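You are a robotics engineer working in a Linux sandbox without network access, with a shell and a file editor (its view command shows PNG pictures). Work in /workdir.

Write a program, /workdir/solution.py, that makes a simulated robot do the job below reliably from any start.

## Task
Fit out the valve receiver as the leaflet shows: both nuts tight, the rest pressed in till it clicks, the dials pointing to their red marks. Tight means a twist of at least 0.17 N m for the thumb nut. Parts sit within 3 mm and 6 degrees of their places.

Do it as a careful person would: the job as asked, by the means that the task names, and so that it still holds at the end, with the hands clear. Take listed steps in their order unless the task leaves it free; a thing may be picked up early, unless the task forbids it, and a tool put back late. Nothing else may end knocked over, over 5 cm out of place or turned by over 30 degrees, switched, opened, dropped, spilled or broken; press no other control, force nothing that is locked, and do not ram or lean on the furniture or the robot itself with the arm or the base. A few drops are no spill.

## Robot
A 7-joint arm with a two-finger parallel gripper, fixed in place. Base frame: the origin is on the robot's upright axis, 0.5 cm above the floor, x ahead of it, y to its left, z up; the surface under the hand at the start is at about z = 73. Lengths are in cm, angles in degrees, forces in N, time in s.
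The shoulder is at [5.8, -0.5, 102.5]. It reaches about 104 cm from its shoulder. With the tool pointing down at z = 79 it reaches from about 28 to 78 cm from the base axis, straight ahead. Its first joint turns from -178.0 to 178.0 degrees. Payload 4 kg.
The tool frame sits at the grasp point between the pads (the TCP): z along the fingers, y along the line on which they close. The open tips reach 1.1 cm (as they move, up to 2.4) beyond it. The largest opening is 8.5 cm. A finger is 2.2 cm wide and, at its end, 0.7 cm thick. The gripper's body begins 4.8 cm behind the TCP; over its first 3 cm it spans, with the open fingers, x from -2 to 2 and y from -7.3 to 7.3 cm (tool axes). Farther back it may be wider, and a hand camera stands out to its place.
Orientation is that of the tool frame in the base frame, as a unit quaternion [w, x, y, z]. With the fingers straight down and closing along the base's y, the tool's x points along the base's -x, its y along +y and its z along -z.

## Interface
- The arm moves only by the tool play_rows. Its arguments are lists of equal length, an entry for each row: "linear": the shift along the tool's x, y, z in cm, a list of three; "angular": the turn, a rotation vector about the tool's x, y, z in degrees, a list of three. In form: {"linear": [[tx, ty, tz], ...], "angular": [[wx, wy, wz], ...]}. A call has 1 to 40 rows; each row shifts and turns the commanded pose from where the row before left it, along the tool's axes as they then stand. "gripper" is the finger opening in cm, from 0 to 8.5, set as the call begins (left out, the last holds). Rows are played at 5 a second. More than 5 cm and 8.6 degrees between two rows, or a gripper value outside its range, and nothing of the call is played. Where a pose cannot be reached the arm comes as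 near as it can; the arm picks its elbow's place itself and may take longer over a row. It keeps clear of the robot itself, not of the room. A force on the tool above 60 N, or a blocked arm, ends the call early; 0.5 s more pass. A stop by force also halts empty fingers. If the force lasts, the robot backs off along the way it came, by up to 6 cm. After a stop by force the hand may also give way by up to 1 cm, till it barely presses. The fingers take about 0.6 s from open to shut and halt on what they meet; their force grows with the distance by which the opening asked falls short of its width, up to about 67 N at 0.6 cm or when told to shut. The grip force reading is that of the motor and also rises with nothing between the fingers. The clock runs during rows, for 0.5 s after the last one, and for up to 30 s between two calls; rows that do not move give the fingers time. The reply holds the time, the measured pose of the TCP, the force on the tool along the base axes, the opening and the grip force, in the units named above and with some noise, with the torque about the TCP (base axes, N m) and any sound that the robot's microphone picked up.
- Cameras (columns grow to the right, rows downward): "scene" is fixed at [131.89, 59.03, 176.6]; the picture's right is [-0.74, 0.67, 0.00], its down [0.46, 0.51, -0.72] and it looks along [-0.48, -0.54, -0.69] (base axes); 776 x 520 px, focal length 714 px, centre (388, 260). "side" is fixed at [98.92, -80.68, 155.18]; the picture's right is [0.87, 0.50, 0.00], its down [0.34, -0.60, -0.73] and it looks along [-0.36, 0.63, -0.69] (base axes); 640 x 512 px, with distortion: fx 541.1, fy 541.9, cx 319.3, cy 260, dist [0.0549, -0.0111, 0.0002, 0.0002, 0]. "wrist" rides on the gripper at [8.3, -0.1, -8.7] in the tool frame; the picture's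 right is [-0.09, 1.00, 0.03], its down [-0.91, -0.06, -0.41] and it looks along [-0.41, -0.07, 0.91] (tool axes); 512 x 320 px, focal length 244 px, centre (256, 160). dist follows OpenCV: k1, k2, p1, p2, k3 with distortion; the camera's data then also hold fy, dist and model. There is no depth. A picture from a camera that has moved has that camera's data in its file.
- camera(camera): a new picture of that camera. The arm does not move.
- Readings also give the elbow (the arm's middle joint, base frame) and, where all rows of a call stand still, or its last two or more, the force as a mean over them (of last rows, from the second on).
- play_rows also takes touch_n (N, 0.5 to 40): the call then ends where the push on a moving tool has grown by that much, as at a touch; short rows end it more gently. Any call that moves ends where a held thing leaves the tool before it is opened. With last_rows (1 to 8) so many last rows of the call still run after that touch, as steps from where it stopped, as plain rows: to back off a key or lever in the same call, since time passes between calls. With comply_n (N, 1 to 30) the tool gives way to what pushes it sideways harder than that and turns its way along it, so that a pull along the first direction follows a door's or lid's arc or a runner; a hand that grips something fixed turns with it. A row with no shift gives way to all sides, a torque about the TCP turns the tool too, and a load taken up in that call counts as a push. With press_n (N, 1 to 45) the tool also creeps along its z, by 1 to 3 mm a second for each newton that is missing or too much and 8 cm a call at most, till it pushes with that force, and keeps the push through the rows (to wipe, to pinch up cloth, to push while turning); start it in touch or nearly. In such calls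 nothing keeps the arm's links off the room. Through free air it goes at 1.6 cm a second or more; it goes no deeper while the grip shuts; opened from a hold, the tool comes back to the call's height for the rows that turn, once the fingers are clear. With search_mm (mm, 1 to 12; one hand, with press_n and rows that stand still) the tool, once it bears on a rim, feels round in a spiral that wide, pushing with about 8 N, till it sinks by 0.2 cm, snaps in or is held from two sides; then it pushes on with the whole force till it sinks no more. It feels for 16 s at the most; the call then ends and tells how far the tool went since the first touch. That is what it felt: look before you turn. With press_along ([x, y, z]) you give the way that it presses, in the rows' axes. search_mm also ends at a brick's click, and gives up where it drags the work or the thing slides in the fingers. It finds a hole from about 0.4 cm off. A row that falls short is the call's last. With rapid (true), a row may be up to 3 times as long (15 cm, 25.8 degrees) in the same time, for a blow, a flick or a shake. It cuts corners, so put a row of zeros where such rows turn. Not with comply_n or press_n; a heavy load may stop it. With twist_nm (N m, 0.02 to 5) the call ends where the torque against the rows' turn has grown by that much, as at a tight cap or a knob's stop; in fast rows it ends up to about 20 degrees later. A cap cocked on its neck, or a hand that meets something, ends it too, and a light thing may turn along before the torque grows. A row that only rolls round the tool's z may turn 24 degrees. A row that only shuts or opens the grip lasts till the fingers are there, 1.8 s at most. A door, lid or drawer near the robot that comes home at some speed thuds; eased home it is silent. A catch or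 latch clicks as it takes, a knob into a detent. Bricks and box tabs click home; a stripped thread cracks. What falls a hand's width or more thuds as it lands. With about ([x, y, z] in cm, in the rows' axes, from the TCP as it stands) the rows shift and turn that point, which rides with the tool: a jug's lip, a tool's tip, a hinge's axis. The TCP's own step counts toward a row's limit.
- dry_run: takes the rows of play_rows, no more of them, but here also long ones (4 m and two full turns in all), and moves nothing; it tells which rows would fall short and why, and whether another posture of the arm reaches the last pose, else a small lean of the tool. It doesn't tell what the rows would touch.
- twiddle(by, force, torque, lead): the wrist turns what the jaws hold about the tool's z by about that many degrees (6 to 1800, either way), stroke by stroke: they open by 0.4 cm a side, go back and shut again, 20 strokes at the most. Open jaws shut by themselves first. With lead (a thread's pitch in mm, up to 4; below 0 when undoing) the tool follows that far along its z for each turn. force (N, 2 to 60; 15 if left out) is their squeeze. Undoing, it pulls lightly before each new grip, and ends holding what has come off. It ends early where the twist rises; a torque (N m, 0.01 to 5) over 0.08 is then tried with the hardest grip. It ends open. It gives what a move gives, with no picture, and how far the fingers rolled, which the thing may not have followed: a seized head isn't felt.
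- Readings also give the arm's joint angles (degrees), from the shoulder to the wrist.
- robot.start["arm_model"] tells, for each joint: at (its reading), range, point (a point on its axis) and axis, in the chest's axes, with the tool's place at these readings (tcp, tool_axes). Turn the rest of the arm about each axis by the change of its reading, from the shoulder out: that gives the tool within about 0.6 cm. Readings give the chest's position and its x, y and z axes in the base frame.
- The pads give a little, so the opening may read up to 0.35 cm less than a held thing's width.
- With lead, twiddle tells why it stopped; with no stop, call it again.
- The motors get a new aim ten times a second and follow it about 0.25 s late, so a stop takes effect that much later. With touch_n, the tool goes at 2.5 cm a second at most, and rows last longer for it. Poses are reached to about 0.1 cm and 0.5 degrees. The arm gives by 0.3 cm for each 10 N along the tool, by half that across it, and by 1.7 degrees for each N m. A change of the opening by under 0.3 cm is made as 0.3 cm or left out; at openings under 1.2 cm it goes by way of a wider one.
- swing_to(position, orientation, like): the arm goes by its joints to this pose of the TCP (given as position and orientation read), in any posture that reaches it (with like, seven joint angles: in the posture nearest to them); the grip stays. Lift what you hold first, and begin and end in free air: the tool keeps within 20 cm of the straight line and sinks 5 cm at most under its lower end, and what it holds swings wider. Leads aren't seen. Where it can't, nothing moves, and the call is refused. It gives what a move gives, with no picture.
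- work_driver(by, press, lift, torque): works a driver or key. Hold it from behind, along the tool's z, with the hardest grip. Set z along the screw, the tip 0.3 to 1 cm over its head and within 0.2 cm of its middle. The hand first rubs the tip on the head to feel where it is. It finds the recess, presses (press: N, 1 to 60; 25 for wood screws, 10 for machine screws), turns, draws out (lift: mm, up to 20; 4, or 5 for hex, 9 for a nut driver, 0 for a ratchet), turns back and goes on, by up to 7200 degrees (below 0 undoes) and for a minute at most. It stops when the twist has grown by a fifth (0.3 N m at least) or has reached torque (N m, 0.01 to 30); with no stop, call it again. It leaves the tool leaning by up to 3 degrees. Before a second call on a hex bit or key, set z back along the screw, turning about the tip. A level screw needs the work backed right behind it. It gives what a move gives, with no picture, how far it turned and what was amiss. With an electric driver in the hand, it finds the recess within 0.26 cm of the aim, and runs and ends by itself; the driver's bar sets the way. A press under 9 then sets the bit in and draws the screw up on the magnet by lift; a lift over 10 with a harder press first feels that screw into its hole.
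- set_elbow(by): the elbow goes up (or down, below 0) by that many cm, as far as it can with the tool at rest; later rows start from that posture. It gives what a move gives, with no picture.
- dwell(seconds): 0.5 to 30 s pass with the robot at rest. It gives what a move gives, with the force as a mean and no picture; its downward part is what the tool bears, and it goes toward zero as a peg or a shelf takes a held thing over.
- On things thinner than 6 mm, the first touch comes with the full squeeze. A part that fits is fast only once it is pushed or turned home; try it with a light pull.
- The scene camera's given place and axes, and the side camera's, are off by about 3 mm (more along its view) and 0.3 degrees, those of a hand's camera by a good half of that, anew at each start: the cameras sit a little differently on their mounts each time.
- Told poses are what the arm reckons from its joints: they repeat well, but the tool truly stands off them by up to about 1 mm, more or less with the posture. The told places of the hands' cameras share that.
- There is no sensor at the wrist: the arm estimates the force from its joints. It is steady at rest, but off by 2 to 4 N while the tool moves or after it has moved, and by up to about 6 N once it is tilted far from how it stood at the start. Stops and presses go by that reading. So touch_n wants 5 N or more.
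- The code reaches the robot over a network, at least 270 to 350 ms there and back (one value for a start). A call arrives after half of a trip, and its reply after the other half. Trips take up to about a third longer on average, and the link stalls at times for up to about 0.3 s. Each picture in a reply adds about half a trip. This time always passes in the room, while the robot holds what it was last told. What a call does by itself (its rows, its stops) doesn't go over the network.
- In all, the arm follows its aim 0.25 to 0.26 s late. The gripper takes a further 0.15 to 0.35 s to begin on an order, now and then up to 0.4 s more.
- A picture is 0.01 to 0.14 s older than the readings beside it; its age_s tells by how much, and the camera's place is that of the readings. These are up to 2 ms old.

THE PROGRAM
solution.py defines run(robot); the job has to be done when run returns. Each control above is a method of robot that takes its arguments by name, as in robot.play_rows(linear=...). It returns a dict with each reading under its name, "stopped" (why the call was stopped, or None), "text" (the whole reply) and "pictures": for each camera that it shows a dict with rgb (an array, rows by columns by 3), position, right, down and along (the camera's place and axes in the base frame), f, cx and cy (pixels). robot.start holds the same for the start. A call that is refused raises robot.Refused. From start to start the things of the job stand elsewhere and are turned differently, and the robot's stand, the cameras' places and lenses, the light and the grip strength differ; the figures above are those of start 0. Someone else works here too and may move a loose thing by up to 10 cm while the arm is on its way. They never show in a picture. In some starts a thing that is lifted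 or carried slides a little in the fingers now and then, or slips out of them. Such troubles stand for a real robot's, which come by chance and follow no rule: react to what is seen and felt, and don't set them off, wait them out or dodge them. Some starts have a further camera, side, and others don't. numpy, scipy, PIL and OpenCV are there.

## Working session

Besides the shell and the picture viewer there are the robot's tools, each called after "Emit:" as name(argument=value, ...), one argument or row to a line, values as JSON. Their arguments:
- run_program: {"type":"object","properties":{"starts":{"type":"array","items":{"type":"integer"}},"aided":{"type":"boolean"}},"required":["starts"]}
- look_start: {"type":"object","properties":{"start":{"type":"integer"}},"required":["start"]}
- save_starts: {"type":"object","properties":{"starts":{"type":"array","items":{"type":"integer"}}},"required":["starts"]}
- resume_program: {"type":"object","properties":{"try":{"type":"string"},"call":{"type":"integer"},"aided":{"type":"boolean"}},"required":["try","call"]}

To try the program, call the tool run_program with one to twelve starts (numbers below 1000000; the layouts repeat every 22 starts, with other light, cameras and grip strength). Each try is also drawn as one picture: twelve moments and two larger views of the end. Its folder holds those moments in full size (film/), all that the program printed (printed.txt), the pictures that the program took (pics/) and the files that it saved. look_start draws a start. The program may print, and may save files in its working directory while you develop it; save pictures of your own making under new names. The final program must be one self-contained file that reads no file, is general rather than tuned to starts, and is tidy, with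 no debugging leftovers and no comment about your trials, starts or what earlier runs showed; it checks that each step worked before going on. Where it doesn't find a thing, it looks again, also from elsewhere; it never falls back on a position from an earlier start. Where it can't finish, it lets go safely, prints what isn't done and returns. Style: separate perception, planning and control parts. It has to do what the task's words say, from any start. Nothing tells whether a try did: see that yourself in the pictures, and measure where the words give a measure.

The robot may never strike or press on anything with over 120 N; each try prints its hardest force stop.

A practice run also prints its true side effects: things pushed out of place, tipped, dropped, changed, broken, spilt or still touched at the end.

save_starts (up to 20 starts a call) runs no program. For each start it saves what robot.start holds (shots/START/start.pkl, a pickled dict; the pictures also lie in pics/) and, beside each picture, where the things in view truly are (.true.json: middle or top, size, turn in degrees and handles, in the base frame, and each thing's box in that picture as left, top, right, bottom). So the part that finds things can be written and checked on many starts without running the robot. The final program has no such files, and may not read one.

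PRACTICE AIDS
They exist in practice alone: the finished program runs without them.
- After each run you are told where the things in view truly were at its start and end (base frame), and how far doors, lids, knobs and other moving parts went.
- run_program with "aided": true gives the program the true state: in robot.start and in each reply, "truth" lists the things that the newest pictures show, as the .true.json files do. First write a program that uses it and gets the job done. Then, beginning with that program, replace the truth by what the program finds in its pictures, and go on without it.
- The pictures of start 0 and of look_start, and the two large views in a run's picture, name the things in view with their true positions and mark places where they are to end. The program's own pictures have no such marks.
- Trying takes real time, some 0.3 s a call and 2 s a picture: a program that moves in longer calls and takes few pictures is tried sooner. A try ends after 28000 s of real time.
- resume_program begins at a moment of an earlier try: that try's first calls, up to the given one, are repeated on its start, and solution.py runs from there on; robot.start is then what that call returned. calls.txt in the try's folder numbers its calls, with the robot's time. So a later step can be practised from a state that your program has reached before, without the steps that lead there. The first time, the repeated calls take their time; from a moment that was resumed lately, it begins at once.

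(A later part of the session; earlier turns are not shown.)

```bash
cd /workdir && cat src/40_perception.py
```

```text
# ======================================================================================
# Perception: the things on the bench
# ======================================================================================

NOMINAL_TABLE = 73.0
GONE, FOUND, CLEAR = 0.15, 0.35, 0.6


@dataclass(eq=False)
class Part:
    kind: Kind
    shape: Shape
    pose: Pose = None
    quality: float = 0.0
    seat: tuple = None          # set once it is on the cabinet
    fast: bool = False          # whether it has clicked in or is tight
    last_seen: np.ndarray = None

    @property
    def middle(self):
        return self.pose(self.shape.middle)


def level_grid(centre, half, step):
    ticks = [np.arange(-h, h + step / 2, step) for h in np.broadcast_to(half, 2)]
    x, y = np.meshgrid(*ticks, indexing="ij")
    return np.dstack([x, y, 0 * x]) + centre


def vote_map(views, material, grid, known=(), within=None):
    """The mean vote for a material, from -1 to 1, at each point of a grid; known bodies don't count."""
    total, count = 0.0, 0.0
    for view in views:
        cells = view.cells(view.project(grid))
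        unexplained = view.uncovered(known, within)[cells]
        total = total + view.vote(material)[cells] / 100 * unexplained
        count = count + unexplained
    return (total - 0.2) / (count + 0.2)


def peaks(values, grid, radius):
    """The strengths and grid points of blobs of about this radius."""
    cells = radius / norm((grid[0, 1] - grid[0, 0])[:2])
    blobs = cv2.GaussianBlur(values, (0, 0), 0.5 * cells) - 0.8 * cv2.GaussianBlur(values, (0, 0), 1.5 * cells)
    tops = (blobs >= cv2.dilate(blobs, np.ones((2 * int(cells) + 1,) * 2))) & (blobs > 0.04)
    return list(zip(blobs[tops], grid[tops]))


def strongest(finds, apart, count):
    """The points of the strongest finds, no two closer on the table than apart."""
    points = []
    for _, point in sorted(finds, key=lambda find: -find[0]):
        if len(points) < count and all(norm((point - other)[:2]) > apart for other in points):
            points.append(point)
    return points


def spun(shape, middle, rest=np.eye(3), step=15):
    """Poses of a shape with its middle at a point, turned all the way round."""
    return [Pose(R @ rest, middle) @ Pose(t=-shape.middle) for R in turn(np.outer(np.arange(0, 360, step), Z))]


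def spot_board(views):
    """The board's rough pose (either way round) from its colour, or None."""
    grid = level_grid((20, 0, NOMINAL_TABLE + 1.3), 95, 1.0)
    teal = (vote_map(views, "teal", grid) > 0).astype(np.uint8)
    teal = cv2.morphologyEx(teal, cv2.MORPH_OPEN, np.ones((3, 3)))
    groups = cv2.connectedComponents(cv2.dilate(teal, np.ones((35, 35))))[1] * teal
    if teal.sum() < 250:
        return None
    points = grid[groups == 1 + np.argmax(np.bincount(groups.ravel())[1:])]
    (x, y), (width, depth), angle = cv2.minAreaRect(points[:, :2].astype(np.float32))
    return Pose(turn(Z * (angle + 90 * (width < depth))), (x, y, grid[0, 0, 2]))


def quality(shape, pose, views, screens=()):
    """How well the views bear out a shape at a pose: about 1 for a clear find, about 0 for nothing."""
    total = weight = 0.0
    for view in views:
        tracing = Tracing(shape, pose, view, screens)
        if len(tracing.points) > 5:
            colours = rough_scores(shape, pose.R[None], pose(shape.middle)[None], [view])[0, 0]
            total += tracing.share * (1.2 * tracing.evidence(pose) + 0.3 * colours + 0.4 * tracing.contrast(pose))
            weight += tracing.share
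    return total / max(weight + 0.1, 1.0)


@dataclass
class Hold:
    """How a part sits in the hand: its pose and the pinch's middle in the tool frame."""
    pose: Pose
    contact: np.ndarray
    width: float
    expected: Pose = None


def squeezed(part, hold):
    """The pose in the hand into which the closing pads bring a part."""
    closing = hold.pose.R[1]
    pinch = min(part.kind.pinches, key=lambda pinch: norm(hold.pose(pinch.point * part.shape.scale) - hold.contact))
    alike = [other for other in part.kind.pinches if (other.point == pinch.point).all()]
    axes = [side * axis for other in alike for axis in other.axes or [unit(closing * [1, 1, 0])] for side in (1, -1)]
    nearest = max(axes, key=lambda axis: axis @ closing)
    if angle_between(nearest, closing) > 25:
        return hold.pose
    pose = hold.pose.turned(turn_onto(hold.pose.R @ nearest, Y), hold.contact)
    return pose.shifted(-Y * pose(pinch.point * part.shape.scale)[1])


def refit_hold(part, hold, view):
    """Measures how a part sits in the hand, also if it has slid; returns the quality of the fit."""
    def fitted(start, slide, tip):
        along = unit(start.axis * [1, 0, 1] + Z * 1e-6)
        frame = Pose(np.c_[np.cross(Y, along), Y, along], hold.contact)
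        doubt = [slide, 0.05, slide, 1.5, tip, 8 if part.kind.is_round else 1.5, 0.015]
        pose = fit_edges(part.shape, start, views, doubt, frame=frame).pose
        grown = fit_edges(part.shape, pose, views, [0.2] * 3 + [0.01] * 3, (2, 1.5)).pose
        slid = norm(pose(hold.expected.inverse(hold.contact)) - hold.contact)
        return quality(part.shape, grown, views) - 0.05 * slid - 0.002 * angle_between(pose.axis, hold.expected.axis), pose

    views = [view.from_tool()]
    mark, hold.pose = fitted(hold.expected, 0.06, 3)
    starts = [fit_roughly(part.shape, [hold.pose], views, [0.5, 0.05, 0.5], [spread, 20, spread])[1] for spread in (2, 15)]
    if part.kind.period == 90:
        starts += [hold.pose @ Pose(turn(Z * roll)) for roll in (-30, -15, 15, 30, 45)]
    other_mark, other = max((fitted(start, 0.3, 8) for start in starts), key=lambda pair: pair[0])
    change = hold.pose @ hold.expected.inverse; far = other @ hold.expected.inverse  #dbg
    log('hold q %.2f' % mark, change(hold.contact) - hold.contact, turn_vector(change.R), 'other %.2f' % other_mark, far(hold.contact) - hold.contact, turn_vector(far.R), 'SLID' * bool(other_mark > mark + 0.1))  #dbg
    if other_mark > mark + 0.1:
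        mark, hold.pose, hold.expected = other_mark, other, other
    part.pose = view.tool @ hold.pose
    return mark


class Bench:
    """Where everything on the table is."""

    def __init__(self):
        self.scale, self.table = 1.0, NOMINAL_TABLE
        self.board = self.cabinet = self.leaflet = None
        self.board_shape = self.holder_shape = self.cabinet_shape = self.table_outline = None
        self.leaflet_shape = Shape(leaflet_solids(), spacing=1.2)
        self.cloth = np.empty((0, 3))
        self.parts = []
        self.headroom = 28    # how high over the table there may be things that are not yet known

    def place(self, frame, seat):
        return frame @ Pose(turn(Z * seat[3]), np.array(seat[:3]) * self.scale)

    def holders(self, kind):
        return [self.place(self.board, seat) for kinds, seat in HOLDERS if kind in kinds]

    def ground(self, points):
        """The height of the table or the board under each point."""
        on_board = (np.abs(self.board.inverse(points))[..., :2] < self.board_shape.bounds[1, :2]).all(-1)
        return np.where(on_board, self.board.t[2], self.table)

    def safe_ground(self, points):
        return np.full(points.shape[:-1], self.table + self.headroom) if self.headroom else self.ground(points)

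    def on_table(self, points):
        sides = ConvexHull(self.table_outline[:, :2]).equations
        return (points[..., :2] @ sides[:, :2].T + sides[:, 2] < 0).all(-1)

    def over_cabinet(self, points, margin=0.0):
        return (np.abs(self.cabinet.inverse(points))[..., :2] < self.cabinet_shape.bounds[1, :2] + margin).all(-1)

    def screens(self, but=None, near=None):
        """The bodies that may hide something (near a point) from a camera."""
        return [(self.cabinet_shape, self.cabinet), (self.leaflet_shape, self.leaflet)] + [
            (part.shape, part.pose) for part in self.parts if part.pose and part is not but
            and (near is None or 1.0 < norm(part.middle - near) < part.shape.radius + 6)]

    def obstacles(self, but=None):
        """Points on all that the arm has to keep clear of."""
        bodies = [(self.holder_shape, self.board)] + self.screens(but)
        return np.vstack([pose(shape.cloud) for shape, pose in bodies if pose] + [self.cloth + shift for shift in corners([[-0.4, -0.4, 1], [0.4, 0.4, 1]])[::2]])

    def find_board(self, views):
        """Finds the board, and with it the table's height and the size of the whole kit."""
        rough = spot_board(views)
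        if rough is None:
            return False
        best = None
        for scale, half_turn in product((0.93, 0.97, 1.01), (0, 180)):
            shape = Shape(board_solids(), scale, 0.9)
            pose = rough @ Pose(turn(Z * half_turn))
            for reaches in ((20, 14, 10, 7), (5, 3, 2, 1.5)):
                fit = fit_edges(shape, pose, views, [3, 3, 1, 0.01, 0.01, 3, 0.03], reaches)
                pose, scale = fit.pose, scale * fit.growth
                shape = Shape(board_solids(), scale, 0.9)
            if best is None or fit.support > best[0]:
                best = fit.support, pose, scale
        support, self.board, scale = best
        self.set_scale(scale)
        return support > 0.25

    def set_scale(self, scale):
        self.scale, self.table = scale, self.board.t[2] - 0.8 * scale
        self.board_shape = Shape(board_solids(), self.scale, 0.5)
        self.holder_shape = Shape(board_solids()[1:], self.scale)
        self.cabinet_shape = Shape(cabinet_solids(), self.scale, 0.5)
        shapes = {kind: Shape(kind.solids, self.scale) for step in STEPS for kind, _ in step}
        self.parts = [Part(kind, shapes[kind]) for step in STEPS for kind, _ in step]

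    def find_leaflet(self, views):
        """The leaflet stands along the board's edge."""
        beside = self.board @ Pose(t=(0, 13, self.table - self.board.t[2]))
        _, moved = fit_roughly(self.leaflet_shape, [beside], views, [3, 3, 0], [0, 0, 6])
        fits = [fit_edges(self.leaflet_shape, pose, views, [2, 2, 0.01, 0.01, 0.01, 3], (6, 4, 3, 2), frame=pose)
                for pose in (beside, moved)]
        self.leaflet = max(fits, key=lambda fit: fit.support).pose

    def find_cloth(self, views):
        """Points that fill the space where all views show purple cloth."""
        plan = self.board(level_grid((0, 0, 0), (80, 40), 1.5)).reshape(-1, 3)
        plan = plan[vote_map(views, "purple", plan) > -0.2]
        points = np.vstack([plan + Z * height for height in np.arange(0, 12, 1.5)])
        self.cloth = points[vote_map(views, "purple", points) > 0.3] if len(plan) > 20 else points[:0]

    def find_cabinet(self, views):
        """Finds the black panel with the white sockets."""
        def fitted(pose):
            return fit_edges(shape, pose, seen, [1, 1, 1, 3, 3, 5], (6, 4, 3, 2, 1.5))

        shape = self.cabinet_shape
        grid = level_grid((*self.board.t[:2], self.board.t[2] + 5.4 * self.scale), 55, 1.5)
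        black = vote_map(views, "black", grid, [(self.leaflet_shape, self.leaflet)], self.table_outline)
        for point in strongest(peaks(black, grid, 10), 8, 4):
            seen = self.views_of(point, views, [])
            seeds = np.array_split(spun(shape, point + Z * shape.middle[2], step=10), 4)
            best = max((fitted(fit_roughly(shape, group, seen, [2.5, 2.5, 0.3], [1, 1, 10])[1]) for group in seeds),
                       key=lambda fit: fit.support)
            best = max((fitted(best.pose @ Pose(t=X * slip * self.scale)) for slip in (-5.5, 0, 5.5)),
                       key=lambda fit: fit.support)
            if quality(shape, best.pose, seen) > 0.9:
                self.move_cabinet(best.pose)
                return True
        return False

    def views_of(self, point, views, screens, count=3):
        """The nearest views that show a point well."""
        around = point + 1.2 * np.array([X, Y, -X, -Y])
        clear = [view for view in views if view.shows(around).all() and not any(
            shape.hides(pose.inverse(point[None] + Z), pose.inverse(view.camera.t))[0] for shape, pose in screens)]
        return sorted(clear, key=lambda view: norm(view.camera.t - point))[:count]

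    def floor(self, points):
        return np.where(self.over_cabinet(points), self.cabinet.t[2], self.ground(points))

    def oddness(self, part, pose):
        """A penalty for a pose in which the part would float, sink into the bench or stand on edge."""
        points = pose(part.shape.vertices)
        clearance = (points[:, 2] - (self.floor if self.over_cabinet(points).all() else self.ground)(points)).min()
        ups = [R[2] for R in turn(np.array([0 * Z, *part.kind.rests]))]
        if part.kind.period == 180:
            lean = min(angle_between(np.abs(pose.R[2]), np.abs(up)) for up in ups)
        else:
            lean = min(abs(angle_between(pose.axis, Z) - angle_between(up, Z)) for up in ups)
        return max(0.8 * (-0.3 - clearance), 0.3 * (clearance - 0.6), 0) + min((lean / 80) ** 2, 0.15)

    def resting(self, part, cue):
        """The ways in which a part may rest on level ground with one material's middle over the origin."""
        points, labels, names = part.shape.patches
        key = points[labels == names.index(cue)].mean(0)
        return [Pose(rest, -rest @ key - Z * ((part.shape.vertices - key) @ rest[2]).min())
                for rest in turn(np.array([0 * Z, *part.kind.rests]))], key

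    def fitted(self, part, pose, views, screens=(), reaches=(3, 2, 1.5)):
        """The (quality, pose) of a part after its edges are fitted."""
        pose = fit_edges(part.shape, pose, views, [0.3] * 3 + [5] * 3, reaches, screens).pose
        return quality(part.shape, pose, views, screens) - self.oddness(part, pose), pose

    def sharpen(self, part, pose, views, screens):
        """The best (quality, pose) among a pose, tipped versions of it and those that look much the same."""
        def best_of(poses):
            return max((self.fitted(part, pose, views, screens, (4, 3, 2, 1.5, 1.2)) for pose in poses),
                       key=lambda pair: pair[0])

        body = part.shape.solids[0].bounds.mean(0)
        _, pose = best_of([pose] + [pose.turned(turn(level(a) * 14), pose(body)) for a in (0, 120, 240)])
        twins = [pose @ Pose().turned(turn(vector), body) for vector in part.kind.twins]
        if len(twins) > 3:
            twins.sort(key=lambda twin: -quality(part.shape, twin, views))
        return best_of([pose] + twins[:3])

    def candidates(self, part, views, cue, point):
        """The (quality, pose, views) of a part for each way in which it may rest at a point."""
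        seen = self.views_of(point, views, self.screens(part, point))
        for rest in self.resting(part, cue)[0] if seen else []:
            seeds = [Pose(R, (*point[:2], self.floor(point))) @ rest for R in turn(np.outer(range(0, 360, 10), Z))]
            score, pose = fit_roughly(part.shape, seeds, seen, np.array([0.2, 0.2, 0.1]) * part.shape.radius,
                                      [7, 7, 15], give_up=0.05)
            if score > 0.2:
                yield *self.fitted(part, pose, seen), seen

    def is_free(self, part, pose):
        """Whether a part could be at a pose without being inside something else."""
        points = pose(part.shape.skin(0.5)[0])
        return not any(shape.holds(placed.inverse(points), margin).mean() > 0.3 for shape, placed, margin in [
            (self.holder_shape, self.board, 0.15), *[(*body, 0.3) for body in self.screens(part)]])

    def places(self, part, cue, views, grid, count):
        """Where over a grid of points, on the table or on the cabinet, one of the part's materials shows."""
        x, y, _ = np.moveaxis(self.leaflet.inverse(grid), -1, 0)
        on_cabinet = grid[0, 0, 2] > self.table + 3
        open_table = (self.over_cabinet(grid) == on_cabinet) & ((np.abs(x) > 21) | (y < 0.5)) & (
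            cv2.blur(vote_map(views, "purple", grid + Z), (5, 5)) < -0.2)
        rests, key = self.resting(part, cue)
        known = self.screens()[int(on_cabinet):] + [(self.holder_shape, self.board)] * (cue in ("amber", "brass", "yellow"))
        finds = []
        for height in {round(rest(key)[2] + 0.5 + extra) for rest, extra in [(rests[0], 1), *product(rests, [0])]}:
            votes = np.maximum(vote_map(views, cue, grid + Z * height, known, self.table_outline), -0.2) + 0.2
            finds += peaks(votes * open_table, grid + Z * height, min(0.55 * part.shape.radius, 2.2))
        return strongest(finds, 1.5, count)

    def find_parts(self, parts, views, centre, half, on_cabinet=False):
        """Looks for these parts round a point, the large ones first and the clearest finds first."""
        height = self.cabinet.t[2] - 0.4 if on_cabinet else self.table + 0.4
        grid = Pose(self.board.R, (*centre[:2], height))(level_grid((0, 0, 0), half, 0.5))
        for part in parts:
            part.pose, part.quality = None, 0.0
        tried = {}
        for size, needed in ((3.5, CLEAR), (2.5, CLEAR), (0, CLEAR), (2.5, FOUND), (0, FOUND)):
            wanted = [part for part in parts if part.pose is None and part.shape.radius > size * self.scale]
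            finds = []
            for kind, part in {part.kind: part for part in wanted}.items():
                for cue in kind.cues:
                    for point in self.places(part, cue, views, grid, 4 if needed == CLEAR else 12):
                        if (kind, cue, *point) not in tried:
                            tried[kind, cue, *point] = list(self.candidates(part, views, cue, point))
                        finds += [(kind, *find) for find in tried[kind, cue, *point]]
            for kind, mark, pose, seen in sorted(finds, key=lambda find: -find[1]):
                part = next((part for part in wanted if part.kind is kind and part.pose is None), None)
                if part and mark > needed - 0.15 and self.is_free(part, pose):
                    mark, pose = self.sharpen(part, pose, seen, self.screens(part, pose(part.shape.middle)))
                    if mark > needed:
                        part.pose, part.quality = pose, mark

    def find_table(self, views):
        """The outline of the wood round the board."""
        grid = Pose(self.board.R, (*self.board.t[:2], self.table))(level_grid((0, 0, 0), (70, 45), 1.0))
        wood = sum(np.pad(view.table / 50 - 1, 1)[view.cells(view.project(grid))] * view.shows(grid) for view in views)
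        beside_board = (np.abs(self.board.inverse(grid))[..., :2] < self.board_shape.bounds[1, :2] + 5).all(-1)
        areas = cv2.connectedComponents(cv2.morphologyEx(((wood > 0) | beside_board).astype(np.uint8),
                                                         cv2.MORPH_OPEN, np.ones((3, 3))))[1]
        inside = grid[areas == areas[70, 45]]
        self.table_outline = inside[ConvexHull(inside[:, :2]).vertices]

    def find_fixtures(self, views):
        """Finds all but the parts."""
        if not self.find_board(views):
            return False
        self.find_table(views)
        self.find_leaflet(views)
        self.find_cloth(views)
        if not self.find_cabinet(views):
            return False
        self.headroom = 14
        return True

    def refit(self, part, views):
        """Finds a part anew in close views of the place where it was, and its neighbours with it."""
        part.last_seen = middle = part.middle
        self.board = fit_edges(self.board_shape, self.board, views, [0.1, 0.1, 0.1, 0.001, 0.001, 0.1], (4, 3, 2, 1.5),
                               self.screens(), Pose(t=middle)).pose
        self.table = self.board.t[2] - 0.8 * self.scale
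        for other in self.parts:
            if other is not part and other.pose and not other.seat and norm(other.middle - middle) < other.shape.radius + 6:
                screens = self.screens(other, other.middle)
                if len(self.views_of(other.middle, views, screens)) > 1:
                    other.last_seen = other.middle
                    other.quality, pose = self.sharpen(other, other.pose, views, screens)
                    log('neighbour', other.kind.name, '%.2f' % other.quality)  #dbg
                    other.pose = pose if other.quality > GONE else None
        mark, pose = self.sharpen(part, part.pose, views, self.screens(part, middle))
        self.find_parts([part], views, middle, 4 if mark > CLEAR else 14, self.over_cabinet(middle))
        log('refit %.2f search %.2f' % (mark, part.quality), 'board z %.2f' % self.board.t[2])  #dbg
        if mark > max(part.quality, FOUND):
            part.pose, part.quality = pose, mark
        for holder in self.holders(part.kind) if part.pose and part.kind.period == 90 else []:
            if norm(part.pose.t - holder.t) < 0.5 and part.pose.axis[2] > 0.98:
                part.pose = Pose(turn_onto(Z, part.pose.axis) @ holder.R, part.pose.t)

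    def refit_cabinet(self, view, near, loose=False):
        """Measures the cabinet anew in a close view, with the most care near a point; False if it is not there."""
        def fitted(pose, reaches):
            return fit_edges(self.cabinet_shape, pose, [view], [0.2, 0.2, 0.1, 0.2, 0.2, 0.5], reaches, screens, Pose(t=near))

        screens = [(part.shape, part.pose) for part in self.parts if part.pose and self.over_cabinet(part.middle, 3)]
        fit = fitted(self.cabinet, (6, 5, 4, 3, 2, 1.5))
        if loose or fit.support < 0.3:
            starts = [self.cabinet.shifted(level(angle) * 0.5) for angle in range(0, 360, 60)]
            starts += [self.cabinet.turned(turn(Z * angle), near) for angle in (-12, -8, -4, 4, 8, 12)]
            fit = max([fit] + [fitted(start, (10, 8, 6, 4, 3, 2, 1.5)) for start in starts], key=lambda fit: fit.support)
        change = fit.pose @ self.cabinet.inverse  #dbg
        log('cabinet', change(near) - near, turn_vector(change.R), 'support %.2f' % fit.support)  #dbg
        if fit.support > 0.2:
            self.move_cabinet(fit.pose)
        return fit.support > 0.2

    def move_cabinet(self, pose):
        self.cabinet = pose
        for part in self.parts:
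            if part.seat:
                part.pose = self.place(pose, part.seat)
```

```bash
cd /workdir && cat src/50_space.py src/55_transfers.py
```

```text
# ======================================================================================
# Planning: the arm's postures and the room that it has
# ======================================================================================

UPPER_ARM, FOREARM, HAND_LENGTH, FULL_STRETCH = 42.07, 31.44, 30.95, 72.8
JOINT_AXES = np.array([Z, Y, -Z, Y, -Z, Y, -Z])
EASY_JOINTS = np.array([[-150, -60, -150, 26, -145, -100, -145], [150, 100, 150, 130, 145, 100, 145]])
UTMOST_JOINTS = np.array([[-170, -90, -170, 12, -171, -114, -171], [170, 120, 170, 141, 171, 114, 171]])


class Arm:
    """The arm's kinematics, with the elbow kept up."""

    def __init__(self, start):
        self.shoulder = np.array(start["chest position"]) + 6 * X

    def postures(self, tools):
        """The joint angles for each tool pose, for both ways of turning the wrist."""
        wrist = (tools.t - tools.axis * HAND_LENGTH - self.shoulder).reshape(-1, 3)
        bend = np.arccos(np.clip((dot(wrist, wrist) - UPPER_ARM ** 2 - FOREARM ** 2) / (2 * UPPER_ARM * FOREARM), -1, 1))
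        pan = np.arctan2(wrist[:, 1], wrist[:, 0])
        stoop = np.arctan2(norm(wrist[:, :2]), wrist[:, 2]) - np.arctan2(np.sin(bend), UPPER_ARM / FOREARM + np.cos(bend))
        M = Rotation.from_euler("ZY", np.c_[pan, stoop + bend]).as_matrix().swapaxes(1, 2) @ (tools.R * [-1, -1, 1])
        joints = np.degrees(np.c_[pan, stoop, 0 * pan, bend, np.arctan2(-M[:, 1, 2], M[:, 0, 2]),
                                  np.arccos(np.clip(M[:, 2, 2], -1, 1)), np.arctan2(-M[:, 2, 1], -M[:, 2, 0])])
        return np.array([joints, wrap(joints * [1, 1, 1, 1, 1, -1, 1] + [0, 0, 0, 0, 180, 0, 180])])

    def chain(self, joints):
        """The elbows, wrists and tool poses for rows of joint angles."""
        turns = [turn(np.outer(angles, axis)) for angles, axis in zip(joints.T, JOINT_AXES)]
        upper = turns[0] @ turns[1]
        fore = upper @ turns[2] @ turns[3]
        hand = fore @ turns[4] @ turns[5] @ turns[6] * [-1, -1, 1]
        elbows = self.shoulder + UPPER_ARM * upper[..., 2]
        wrists = elbows + FOREARM * fore[..., 2]
        return elbows, wrists, Poses(hand, wrists + HAND_LENGTH * hand[..., 2])

    def spine(self, joints):
        """Points along the middle of the links, for rows of joint angles."""
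        elbows, wrists, tools = self.chain(joints)
        knots = [0.7 * self.shoulder + 0.3 * elbows, elbows, wrists, tools.t - 18 * tools.axis]
        return np.concatenate([np.linspace(a, b, 9, axis=1) for a, b in zip(knots, knots[1:])], 1)

    def raised(self, tool, height):
        """A pose straight above another, drawn in as far as the arm's length demands."""
        wrist = tool.t - tool.axis * HAND_LENGTH - self.shoulder
        stretch = max(FULL_STRETCH, norm(wrist))
        excess = max(norm(wrist[:2]) - np.sqrt(max(stretch ** 2 - (wrist[2] + height) ** 2, 0)), 0)
        return tool.shifted(Z * height - unit(wrist * [1, 1, 0]) * excess)


def strain(joints):
    """The cost of postures near the joints' limits or with a straight wrist; infinite past the limits."""
    excess = np.maximum((joints[..., None, :] - EASY_JOINTS) / (UTMOST_JOINTS - EASY_JOINTS), 0).max(-2)
    cost = (excess ** 2).sum(-1) + np.maximum(1 - np.abs(joints[..., 5]) / 20, 0)
    return np.where(excess.max(-1) > 1, np.inf, cost)


def lattice(blocks, spacing):
    """Points over the outside of a body made of boxes."""
    points = np.vstack([list(product(*(np.linspace(low, high, int(np.ceil((high - low) / spacing)) + 1)
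                                       for low, high in block.T))) for block in blocks])
    return points[~((points[:, None] > blocks[:, 0] + 0.01) & (points[:, None] < blocks[:, 1] - 0.01)).all(2).any(1)]


@cache
def hand_points(opening):
    """Points close together on the pads, and farther apart on the rest of the hand."""
    fingers = finger_blocks(opening)
    return lattice(fingers[[0, 1, 4, 5]], 0.56), lattice(np.vstack([fingers[[2, 3, 6, 7]], body_blocks(opening)]), 1.4)


class Relief:
    """A map of the heights of all that stands round a point."""

    def __init__(self, ground, points, centre, half, cell):
        self.corner, self.cell, self.widened = centre[:2] - half, cell, {}
        self.heights = np.float32(ground(level_grid(centre, half, cell)))
        points = points[(np.abs(points - centre)[:, :2] < half - 1).all(1)]
        np.maximum.at(self.heights, self.cells(points), np.float32(points[:, 2]))

    def cells(self, points):
        return tuple(np.clip((points[..., k] - self.corner[k]) / self.cell + 0.5, 0, len(self.heights) - 1).astype(int)
                     for k in (0, 1))

    def gaps(self, points, margin):
        """For each set of points, how far it could sink if everything were wider by the margin."""
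        if margin not in self.widened:
            reach = norm(level_grid((0, 0, 0), int(margin / self.cell), 1)) * self.cell <= margin
            self.widened[margin] = cv2.dilate(self.heights, reach.astype(np.uint8))
        return (points[..., 2] - self.widened[margin][self.cells(points)]).min(-1)


class Room:
    """The free space over the bench, with one part (the one being handled) left out."""

    def __init__(self, arm, bench, but=None):
        self.arm, self.ground, self.points = arm, bench.safe_ground, bench.obstacles(but)
        self.relief = Relief(self.ground, self.points, arm.shoulder, 110, 0.4)
        self.close_ups = {}

    def close_up(self, point):
        """A finer relief round a point."""
        key = tuple(np.round(point[:2]))
        if key not in self.close_ups:
            self.close_ups[key] = Relief(self.ground, self.points, point, 13, 0.1)
        return self.close_ups[key]

    def arm_gaps(self, joints):
        return self.relief.gaps(self.arm.spine(joints), 4.0) - 4.6

    def hand_gaps(self, tools, opening, margin, load=np.empty((0, 3))):
        pads, body = hand_points(round(opening, 1))
        return self.relief.gaps(tools(np.vstack([pads[::5], body, load])), margin)

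    def swing_is_clear(self, start, end, opening, load):
        joints = np.linspace(start, end, int(np.abs(end - start) @ [3, 3, 2, 2, 1, 1, 0.5] / 4) + 2)
        tools = self.arm.chain(joints)[2]
        arm_gaps = self.arm_gaps(joints)
        return self.hand_gaps(tools, opening, 1.7, load).min() > 1.2 and arm_gaps.min() >= min(1.0, *arm_gaps[[0, -1]])

    def route(self, tool, joints, goal, wrist_way, opening, load):
        """How to get to a goal: a pose to rise to, and the posture to swing to before coming down; or None."""
        way = np.abs(self.arm.postures(tool)[:, 0] - joints).sum(1).argmin()
        for rise, fall in sorted(product((0, 3, 7, 12, 18, 26, 36), repeat=2), key=sum):
            above = self.arm.raised(tool, rise)
            start = joints + wrap(self.arm.postures(above) - self.arm.postures(tool))[way, 0]
            end, arrival = (self.arm.postures(self.arm.raised(goal, height))[wrist_way, 0] for height in (fall, 0))
            if np.isfinite(strain(end)) and np.abs(end - arrival).max() < 70 and self.swing_is_clear(start, end, opening, load):
                return above, end
        return None

    def swing_legs(self, start, end):
        """The postures at which to break a swing so that the tool keeps near a straight line in each leg."""
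        path = self.arm.chain(np.linspace(start, end, 11))[2].t
        if norm(path - np.linspace(path[0], path[-1], 11)).max() < 14 and path[:, 2].min() > path[[0, -1], 2].min() - 3:
            return [end]
        return self.swing_legs(start, (start + end) / 2) + self.swing_legs((start + end) / 2, end)

    def viewpoint(self, mount, point, distance, joints, opening, others=()):
        """A tool pose and wrist way for looking at a point, from another side than the other views; or None."""
        sides = np.array([Z] + [turn(level(a) * tilt) @ Z for tilt in (15, 30, 45, 58) for a in range(0, 360, 30)])
        sides, ups, ranges = map(np.array, zip(*product(sides, map(level, range(0, 360, 30)), (1, 1.2, 1.5, 2))))
        right = unit(np.cross(ups, sides))
        R = np.stack([right, np.cross(right, sides), -sides], 2) @ mount.R.T
        tools = Poses(R, point + sides * ranges[:, None] * distance - R @ mount.t)
        postures = self.arm.postures(tools)
        costs = strain(postures) + np.abs(postures - joints).max(-1) / 120 + 2 * ranges + 2 * (1 - sides[:, 2])
        costs += 4 * (self.relief.gaps(point + sides[:, None] * np.arange(2.0, 25)[:, None], 0.6) < 0)
        for view in others:
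            costs += 4 * np.maximum(1 - angle_between(sides, view.camera.t - point) / 50, 0)
        for way, index in zip(*np.unravel_index(np.argsort(costs, None)[:np.isfinite(costs).sum()], costs.shape)):
            if self.hand_gaps(tools[[index]], opening, 1.7)[0] > 1.5 and self.arm_gaps(postures[way, [index]])[0] > 1:
                return tools[index], way
        return None


# ======================================================================================
# Planning: how to hold a part so that it can be both taken and put in its place
# ======================================================================================

# By how much the fingers may open beyond a part's width, with the room wanted round them and the cost.
CLEARANCES = [(0.45, 0.0, 1.5), (0.9, 0.15, 0.5), (1.8, 0.35, 0.0)]
# How far the finger tips reach past the middle of a pinch, and how far to its side the pads stand.
PAD_PLACES = np.array([(1.3, 0), (0.9, 0), *product((0.6, 0.35, 0.1), (0, -0.4, 0.4, -0.75, 0.75)), (-0.15, 0)])
RELAY_COST = 1.0
HOVER = 3.0


class Grips:
    """Ways to hold a part: tool poses in its frame, and the pinches' middles in the tool frame."""

    def __init__(self, tools, contacts, widths, costs, period):
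        self.tools, self.contacts, self.widths, self.costs = tools, contacts, widths, costs
        self.twins = [Pose(turn(Z * angle)) for angle in range(0, 360, period or 15)]

    @classmethod
    def along(cls, part, lines, down, leans, period):
        """Grips that close along lines (point, axis, cost), with the tool leaning about each."""
        columns = []
        for point, axis, cost in lines:
            offsets = part.shape.cloud - point
            along = offsets @ axis
            along = along[dot(offsets, offsets) - along ** 2 < 1.1]
            width = round(np.ptp(along) + 0.05, 1)
            contacts = np.c_[PAD_PLACES[:, 1], 0 * PAD_PLACES[:, 0], tip_reach(min(width, 8.5)) - PAD_PLACES[:, 0]]
            costs = cost + 0.7 * (1.3 - PAD_PLACES[:, 0]) ** 2 + 0.5 * np.abs(PAD_PLACES[:, 1])
            for ahead in turn(np.outer(leans, axis)) @ unit(down - axis * (axis @ down)) if width < 8.1 else []:
                R = np.c_[np.cross(axis, ahead), axis, ahead]
                columns.append(([R] * len(costs), point + axis * (along.min() + along.max()) / 2 - contacts @ R.T,
                                contacts, [width] * len(costs), costs))
        R, t, *others = map(np.concatenate, zip(*columns))
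        return cls(Poses(R, t), *others, period)

    @classmethod
    def firm(cls, part, camera):
        """The grips in which a part stays as it is."""
        fan = [level(roll_of(part) + angle) for angle in range(0, part.kind.period or 15, 15)]
        lines = [(pinch.point * part.shape.scale, axis, pinch.cost)
                 for pinch in part.kind.pinches for axis in pinch.axes or fan]
        leans = [0] + [side * a for a in (12, 24, 35, 45, 55, 65, 78, 90, 105, 120, 140, 180) for side in (1, -1)]
        grips = cls.along(part, lines, -Z, leans, part.kind.period)
        if part.kind.period == 90:
            pins_hidden = np.clip((55 - angle_between(grips.tools(camera[None])[:, 0], Z)) / 20, 0, 1)
            grips.costs += 1.2 * pins_hidden
        return grips

    @classmethod
    def makeshift(cls, part):
        """Grips from any side, for getting a part out of an awkward place; it may turn in them."""
        lines = []
        for pinch, angle, tilt in product(part.kind.pinches, range(0, 360, 15), (0, -14, 14, -28, 28)):
            axis = unit(level(angle) + Z * np.tan(np.radians(tilt))) @ part.pose.R
            firm = np.abs(np.array(pinch.axes) @ axis).max() if pinch.axes else norm(axis[:2])
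            lines.append((pinch.point * part.shape.scale, axis, 1 + 1.5 * np.arccos(min(firm, 1))))
        return cls.along(part, lines, -part.pose.R[2], (0, -14, 14, -28, 28, -45, 45, -60, 60), 360)

    @classmethod
    def present(cls, part, hold):
        """The one grip in which a part is being held."""
        return cls(Poses.of([hold.pose.inverse]), hold.contact[None], np.array([round(hold.width, 1)]), np.zeros(1),
                   part.kind.period)


def way_out(tool):
    """The way up that slides the pads along themselves."""
    return unit(Z - tool.R[:, 1] * tool.R[2, 1])


def roll_of(part):
    """The heading, in a lying part's own frame, of the level line across it."""
    return heading(np.cross(part.pose.R[2], Z)) if abs(part.pose.axis[2]) < 0.9 else 0


@dataclass
class Stance:
    """Where the hand takes or leaves a part, and how far it may open there."""
    cost: float
    part: Pose = None
    hold: Hold = None
    wrist_way: int = 0
    opening: float = 0.0
    direct: bool = True

    @property
    def tool(self):
        return self.part @ self.hold.pose.inverse


class Site:
    """A place of a part, and what each of the wanted grips costs there."""

    def __init__(self, room, part, pose, grips, lean_cost, wanted=True):
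        self.room, self.pose, self.grips = room, pose, grips
        self.tools = Poses.of([pose @ twin @ grips.tools for twin in grips.twins])
        self.widths = np.tile(grips.widths, len(grips.twins))
        self.around = room.close_up(pose(part.shape.middle))
        self.itself = Relief(lambda grid: 0 * grid[..., 2], pose(part.shape.cloud), pose(part.shape.middle), 9, 0.1)
        leans, tilts = angle_between(self.tools.axis, -Z), self.tools.R[:, 2, 1]
        possible = np.resize(wanted, len(leans)) & (leans < 92) & (np.abs(tilts) < 0.6)
        self.all_costs = np.where(possible, lean_cost * (leans / 45) ** 2 + 6 * tilts ** 2, np.inf)
        self.ways, self.openings = np.zeros(len(leans), int), np.zeros(len(leans))
        for more_costs in (self.posture_costs, self.pad_costs, self.body_costs):
            chosen = np.flatnonzero(np.isfinite(self.all_costs))
            for width in set(self.widths[chosen]):
                group = chosen[self.widths[chosen] == width]
                for batch in np.array_split(group, len(group) // 500 + 1):
                    self.all_costs[batch] += more_costs(batch, width)
        self.costs = self.all_costs.reshape(len(grips.twins), -1).min(0)

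    def posture_costs(self, batch, _):
        low, high = (self.room.arm.postures(self.tools[batch].shifted(Z * height)) for height in (0, HOVER))
        costs = np.where(np.abs(high - low).max(-1) < 40, np.maximum(strain(low), strain(high)), np.inf)
        self.ways[batch] = costs.argmin(0)
        return np.where(self.room.arm_gaps(low[0]) > 0.5, costs.min(0), np.inf)

    def pad_costs(self, batch, width):
        tools, costs = self.tools[batch], np.full(len(batch), np.inf)
        gaps = self.around.gaps(tools(hand_points(width)[0]), 0.0)
        fitting = np.flatnonzero(gaps > 0.08)
        fitting = fitting[self.itself.gaps(tools[fitting](hand_points(round(width + 0.6, 1))[0]), 0.1) > 0]
        for extra, margin, cost in CLEARANCES:
            opening = min(round(width + extra, 2), 8.5)
            fitting = fitting[self.around.gaps(tools[fitting](hand_points(opening)[0]), margin) > 0.08]
            costs[fitting], self.openings[batch[fitting]] = cost, opening
        return costs + 2 * np.maximum(0.3 - gaps, 0)

    def body_costs(self, batch, width):
        points = self.tools[batch](hand_points(min(round(width + 0.9, 1), 8.5))[1])
        gaps = np.minimum(self.room.relief.gaps(points, 0.4), self.itself.gaps(points, 0.1))
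        cramped = self.room.relief.gaps(points, 1.0) < 0.7
        self.openings[batch[cramped]] = np.minimum(self.openings[batch[cramped]], width + 0.9)
        return np.where(gaps > 0.2, 0.8 * cramped, np.inf)

    def stance(self, index, cost):
        grips = self.grips
        twin, grip = divmod(index, len(grips.costs))
        hold = Hold(grips.tools[grip].inverse, grips.contacts[grip], grips.widths[grip])
        return Stance(cost, self.pose @ grips.twins[twin], hold, self.ways[index], self.openings[index])

    def best(self, other_costs=0.0):
        """The stance for the grip that costs least, together with what it costs elsewhere."""
        costs = self.grips.costs + self.costs + other_costs
        grip = costs.argmin()
        return self.stance(self.all_costs[grip::len(costs)].argmin() * len(costs) + grip, costs[grip])


class Planner:
    """Plans the way of one part to its seat: straight there, or by a place where it is laid down and taken anew."""

    def __init__(self, arm, camera, bench, part, seat):
        self.bench, self.part, self.seat = bench, part, seat
        self.room = Room(arm, bench, part)
        self.firm = Grips.firm(part, camera)
        self.lean_cost = 4 if part.kind is NUT else 1
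        self.goal = self.site(seat, self.firm, self.lean_cost)

    def site(self, pose, grips, lean_cost=0.5, wanted=True):
        return Site(self.room, self.part, pose, grips, lean_cost, wanted)

    def free_spots(self, count):
        """Level places in easy reach with much room round them."""
        bench, shoulder = self.bench, self.room.arm.shoulder
        grid = bench.board(level_grid((0, -6, 0), (42, 18), 1.0)).reshape(-1, 3)
        grid[:, 2] = bench.ground(grid)
        size = self.part.shape.radius + 1
        rings = grid[:, None] + circle(size, 12)
        even = (np.ptp(bench.ground(rings), axis=1) < 0.1) & bench.on_table(grid[:, None] + circle(size + 6, 12)).all(1)
        scores = sum(self.room.relief.gaps(grid[:, None], size + margin) > -height
                     for margin, height in ((0, 0.1), (1.5, 0.1), (3, 1), (5, 2), (8, 4), (12, 8)))
        scores = np.where(even & (self.room.relief.gaps(grid[:, None], size - 0.5) > -0.1), scores, -np.inf)
        scores = scores - np.abs(norm((grid - shoulder)[:, :2]) - 52) / 5
        return strongest([find for find in zip(scores, grid) if np.isfinite(find[0])], 8, count)

    @cached_property
    def relays(self):
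        """Poses in which the part may be laid down, each with the cost of getting it from there to its seat."""
        part, kind = self.part, self.part.kind
        rests = [turn(kind.rests[0]) @ turn(Z * -roll_of(part) * kind.is_round)]
        if kind in (TRANSFORMER, NUT, DIAL):
            rests = [np.eye(3)] + rests * (part.pose.axis[2] < -0.5)
        poses = [Pose(R @ rest, spot) @ Pose(t=-part.shape.middle) for spot in self.free_spots(4) for rest in rests
                 for R in turn(np.outer(range(0, 360, 30), Z))]
        poses = [pose.shifted(Z * (pose(part.shape.middle)[2] - pose(part.shape.vertices)[:, 2].min())) for pose in poses]
        if kind is HORN:
            poses += [self.bench.holders(kind)[0] @ Pose(turn(Z * angle)) for angle in range(0, 360, 90)]
        wanted = self.firm.costs + self.goal.costs < 6
        return sorted(((self.site(pose, self.firm, wanted=wanted).best(self.goal.costs).cost, pose) for pose in poses),
                      key=lambda relay: relay[0])

    def by_relay(self, grips, costs_so_far, to_beat):
        """The best site for laying the part down and the cost of going on from there, if it beats a cost."""
        best = None
        for onward, pose in self.relays:
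            if onward + (grips.costs + costs_so_far).min() / 2 + 0.3 >= to_beat:
                break
            site = self.site(pose, grips, wanted=np.isfinite(costs_so_far))
            cost = onward + site.best(costs_so_far).cost / 2
            if cost < to_beat:
                best, to_beat = site, cost
        return best, to_beat

    def taking(self):
        """The stance for taking the part."""
        source = self.site(self.part.pose, self.firm)
        best = source.best(self.goal.costs)
        for makeshift in (False, True):
            if best.cost < 4 + 1.5 * makeshift:
                break
            if makeshift:
                source = self.site(self.part.pose, Grips.makeshift(self.part))
            relay, cost = self.by_relay(source.grips, source.costs, best.cost - RELAY_COST)
            if relay:
                best = source.best(relay.costs)
                best.cost, best.direct = cost + RELAY_COST, False
                best.note = ('makeshift' if makeshift else 'relay')  #dbg
        return best

    def seating(self, hold):
        """The stance for putting the part into its seat as it is held."""
        return self.site(self.seat, Grips.present(self.part, hold), self.lean_cost).best()

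    def laying_down(self, hold):
        """The stance for laying the part down as it is held, if need be with no regard for how it lies then."""
        relay, _ = self.by_relay(Grips.present(self.part, hold), np.zeros(1), np.inf)
        return relay.best() if relay else Stance(np.inf)

    def stroke(self):
        """The stance at which the longest easy stroke for turning a seated nut begins, and its angle."""
        site, twins = self.goal, len(self.firm.twins)
        costs = site.all_costs.reshape(twins, -1)
        joints = self.room.arm.postures(site.tools)[site.ways, np.arange(len(site.ways))].reshape(twins, -1, 7)
        smooth = np.abs(joints - np.roll(joints, 1, 0)).max(-1) < 35
        best, worst = (np.inf, 0, 0), costs
        for steps in range(1, twins - 1):
            worst = np.where(np.roll(smooth, steps - 1, 0), np.maximum(worst, np.roll(costs, steps, 0)), np.inf)
            total = worst / 3 + self.firm.costs + 5 * np.abs(self.firm.contacts[:, 0]) + 14 / steps
            best = min(best, (total.min(), total.argmin(), steps))
        cost, index, steps = best
        return site.stance(index, cost), 15 * steps
```

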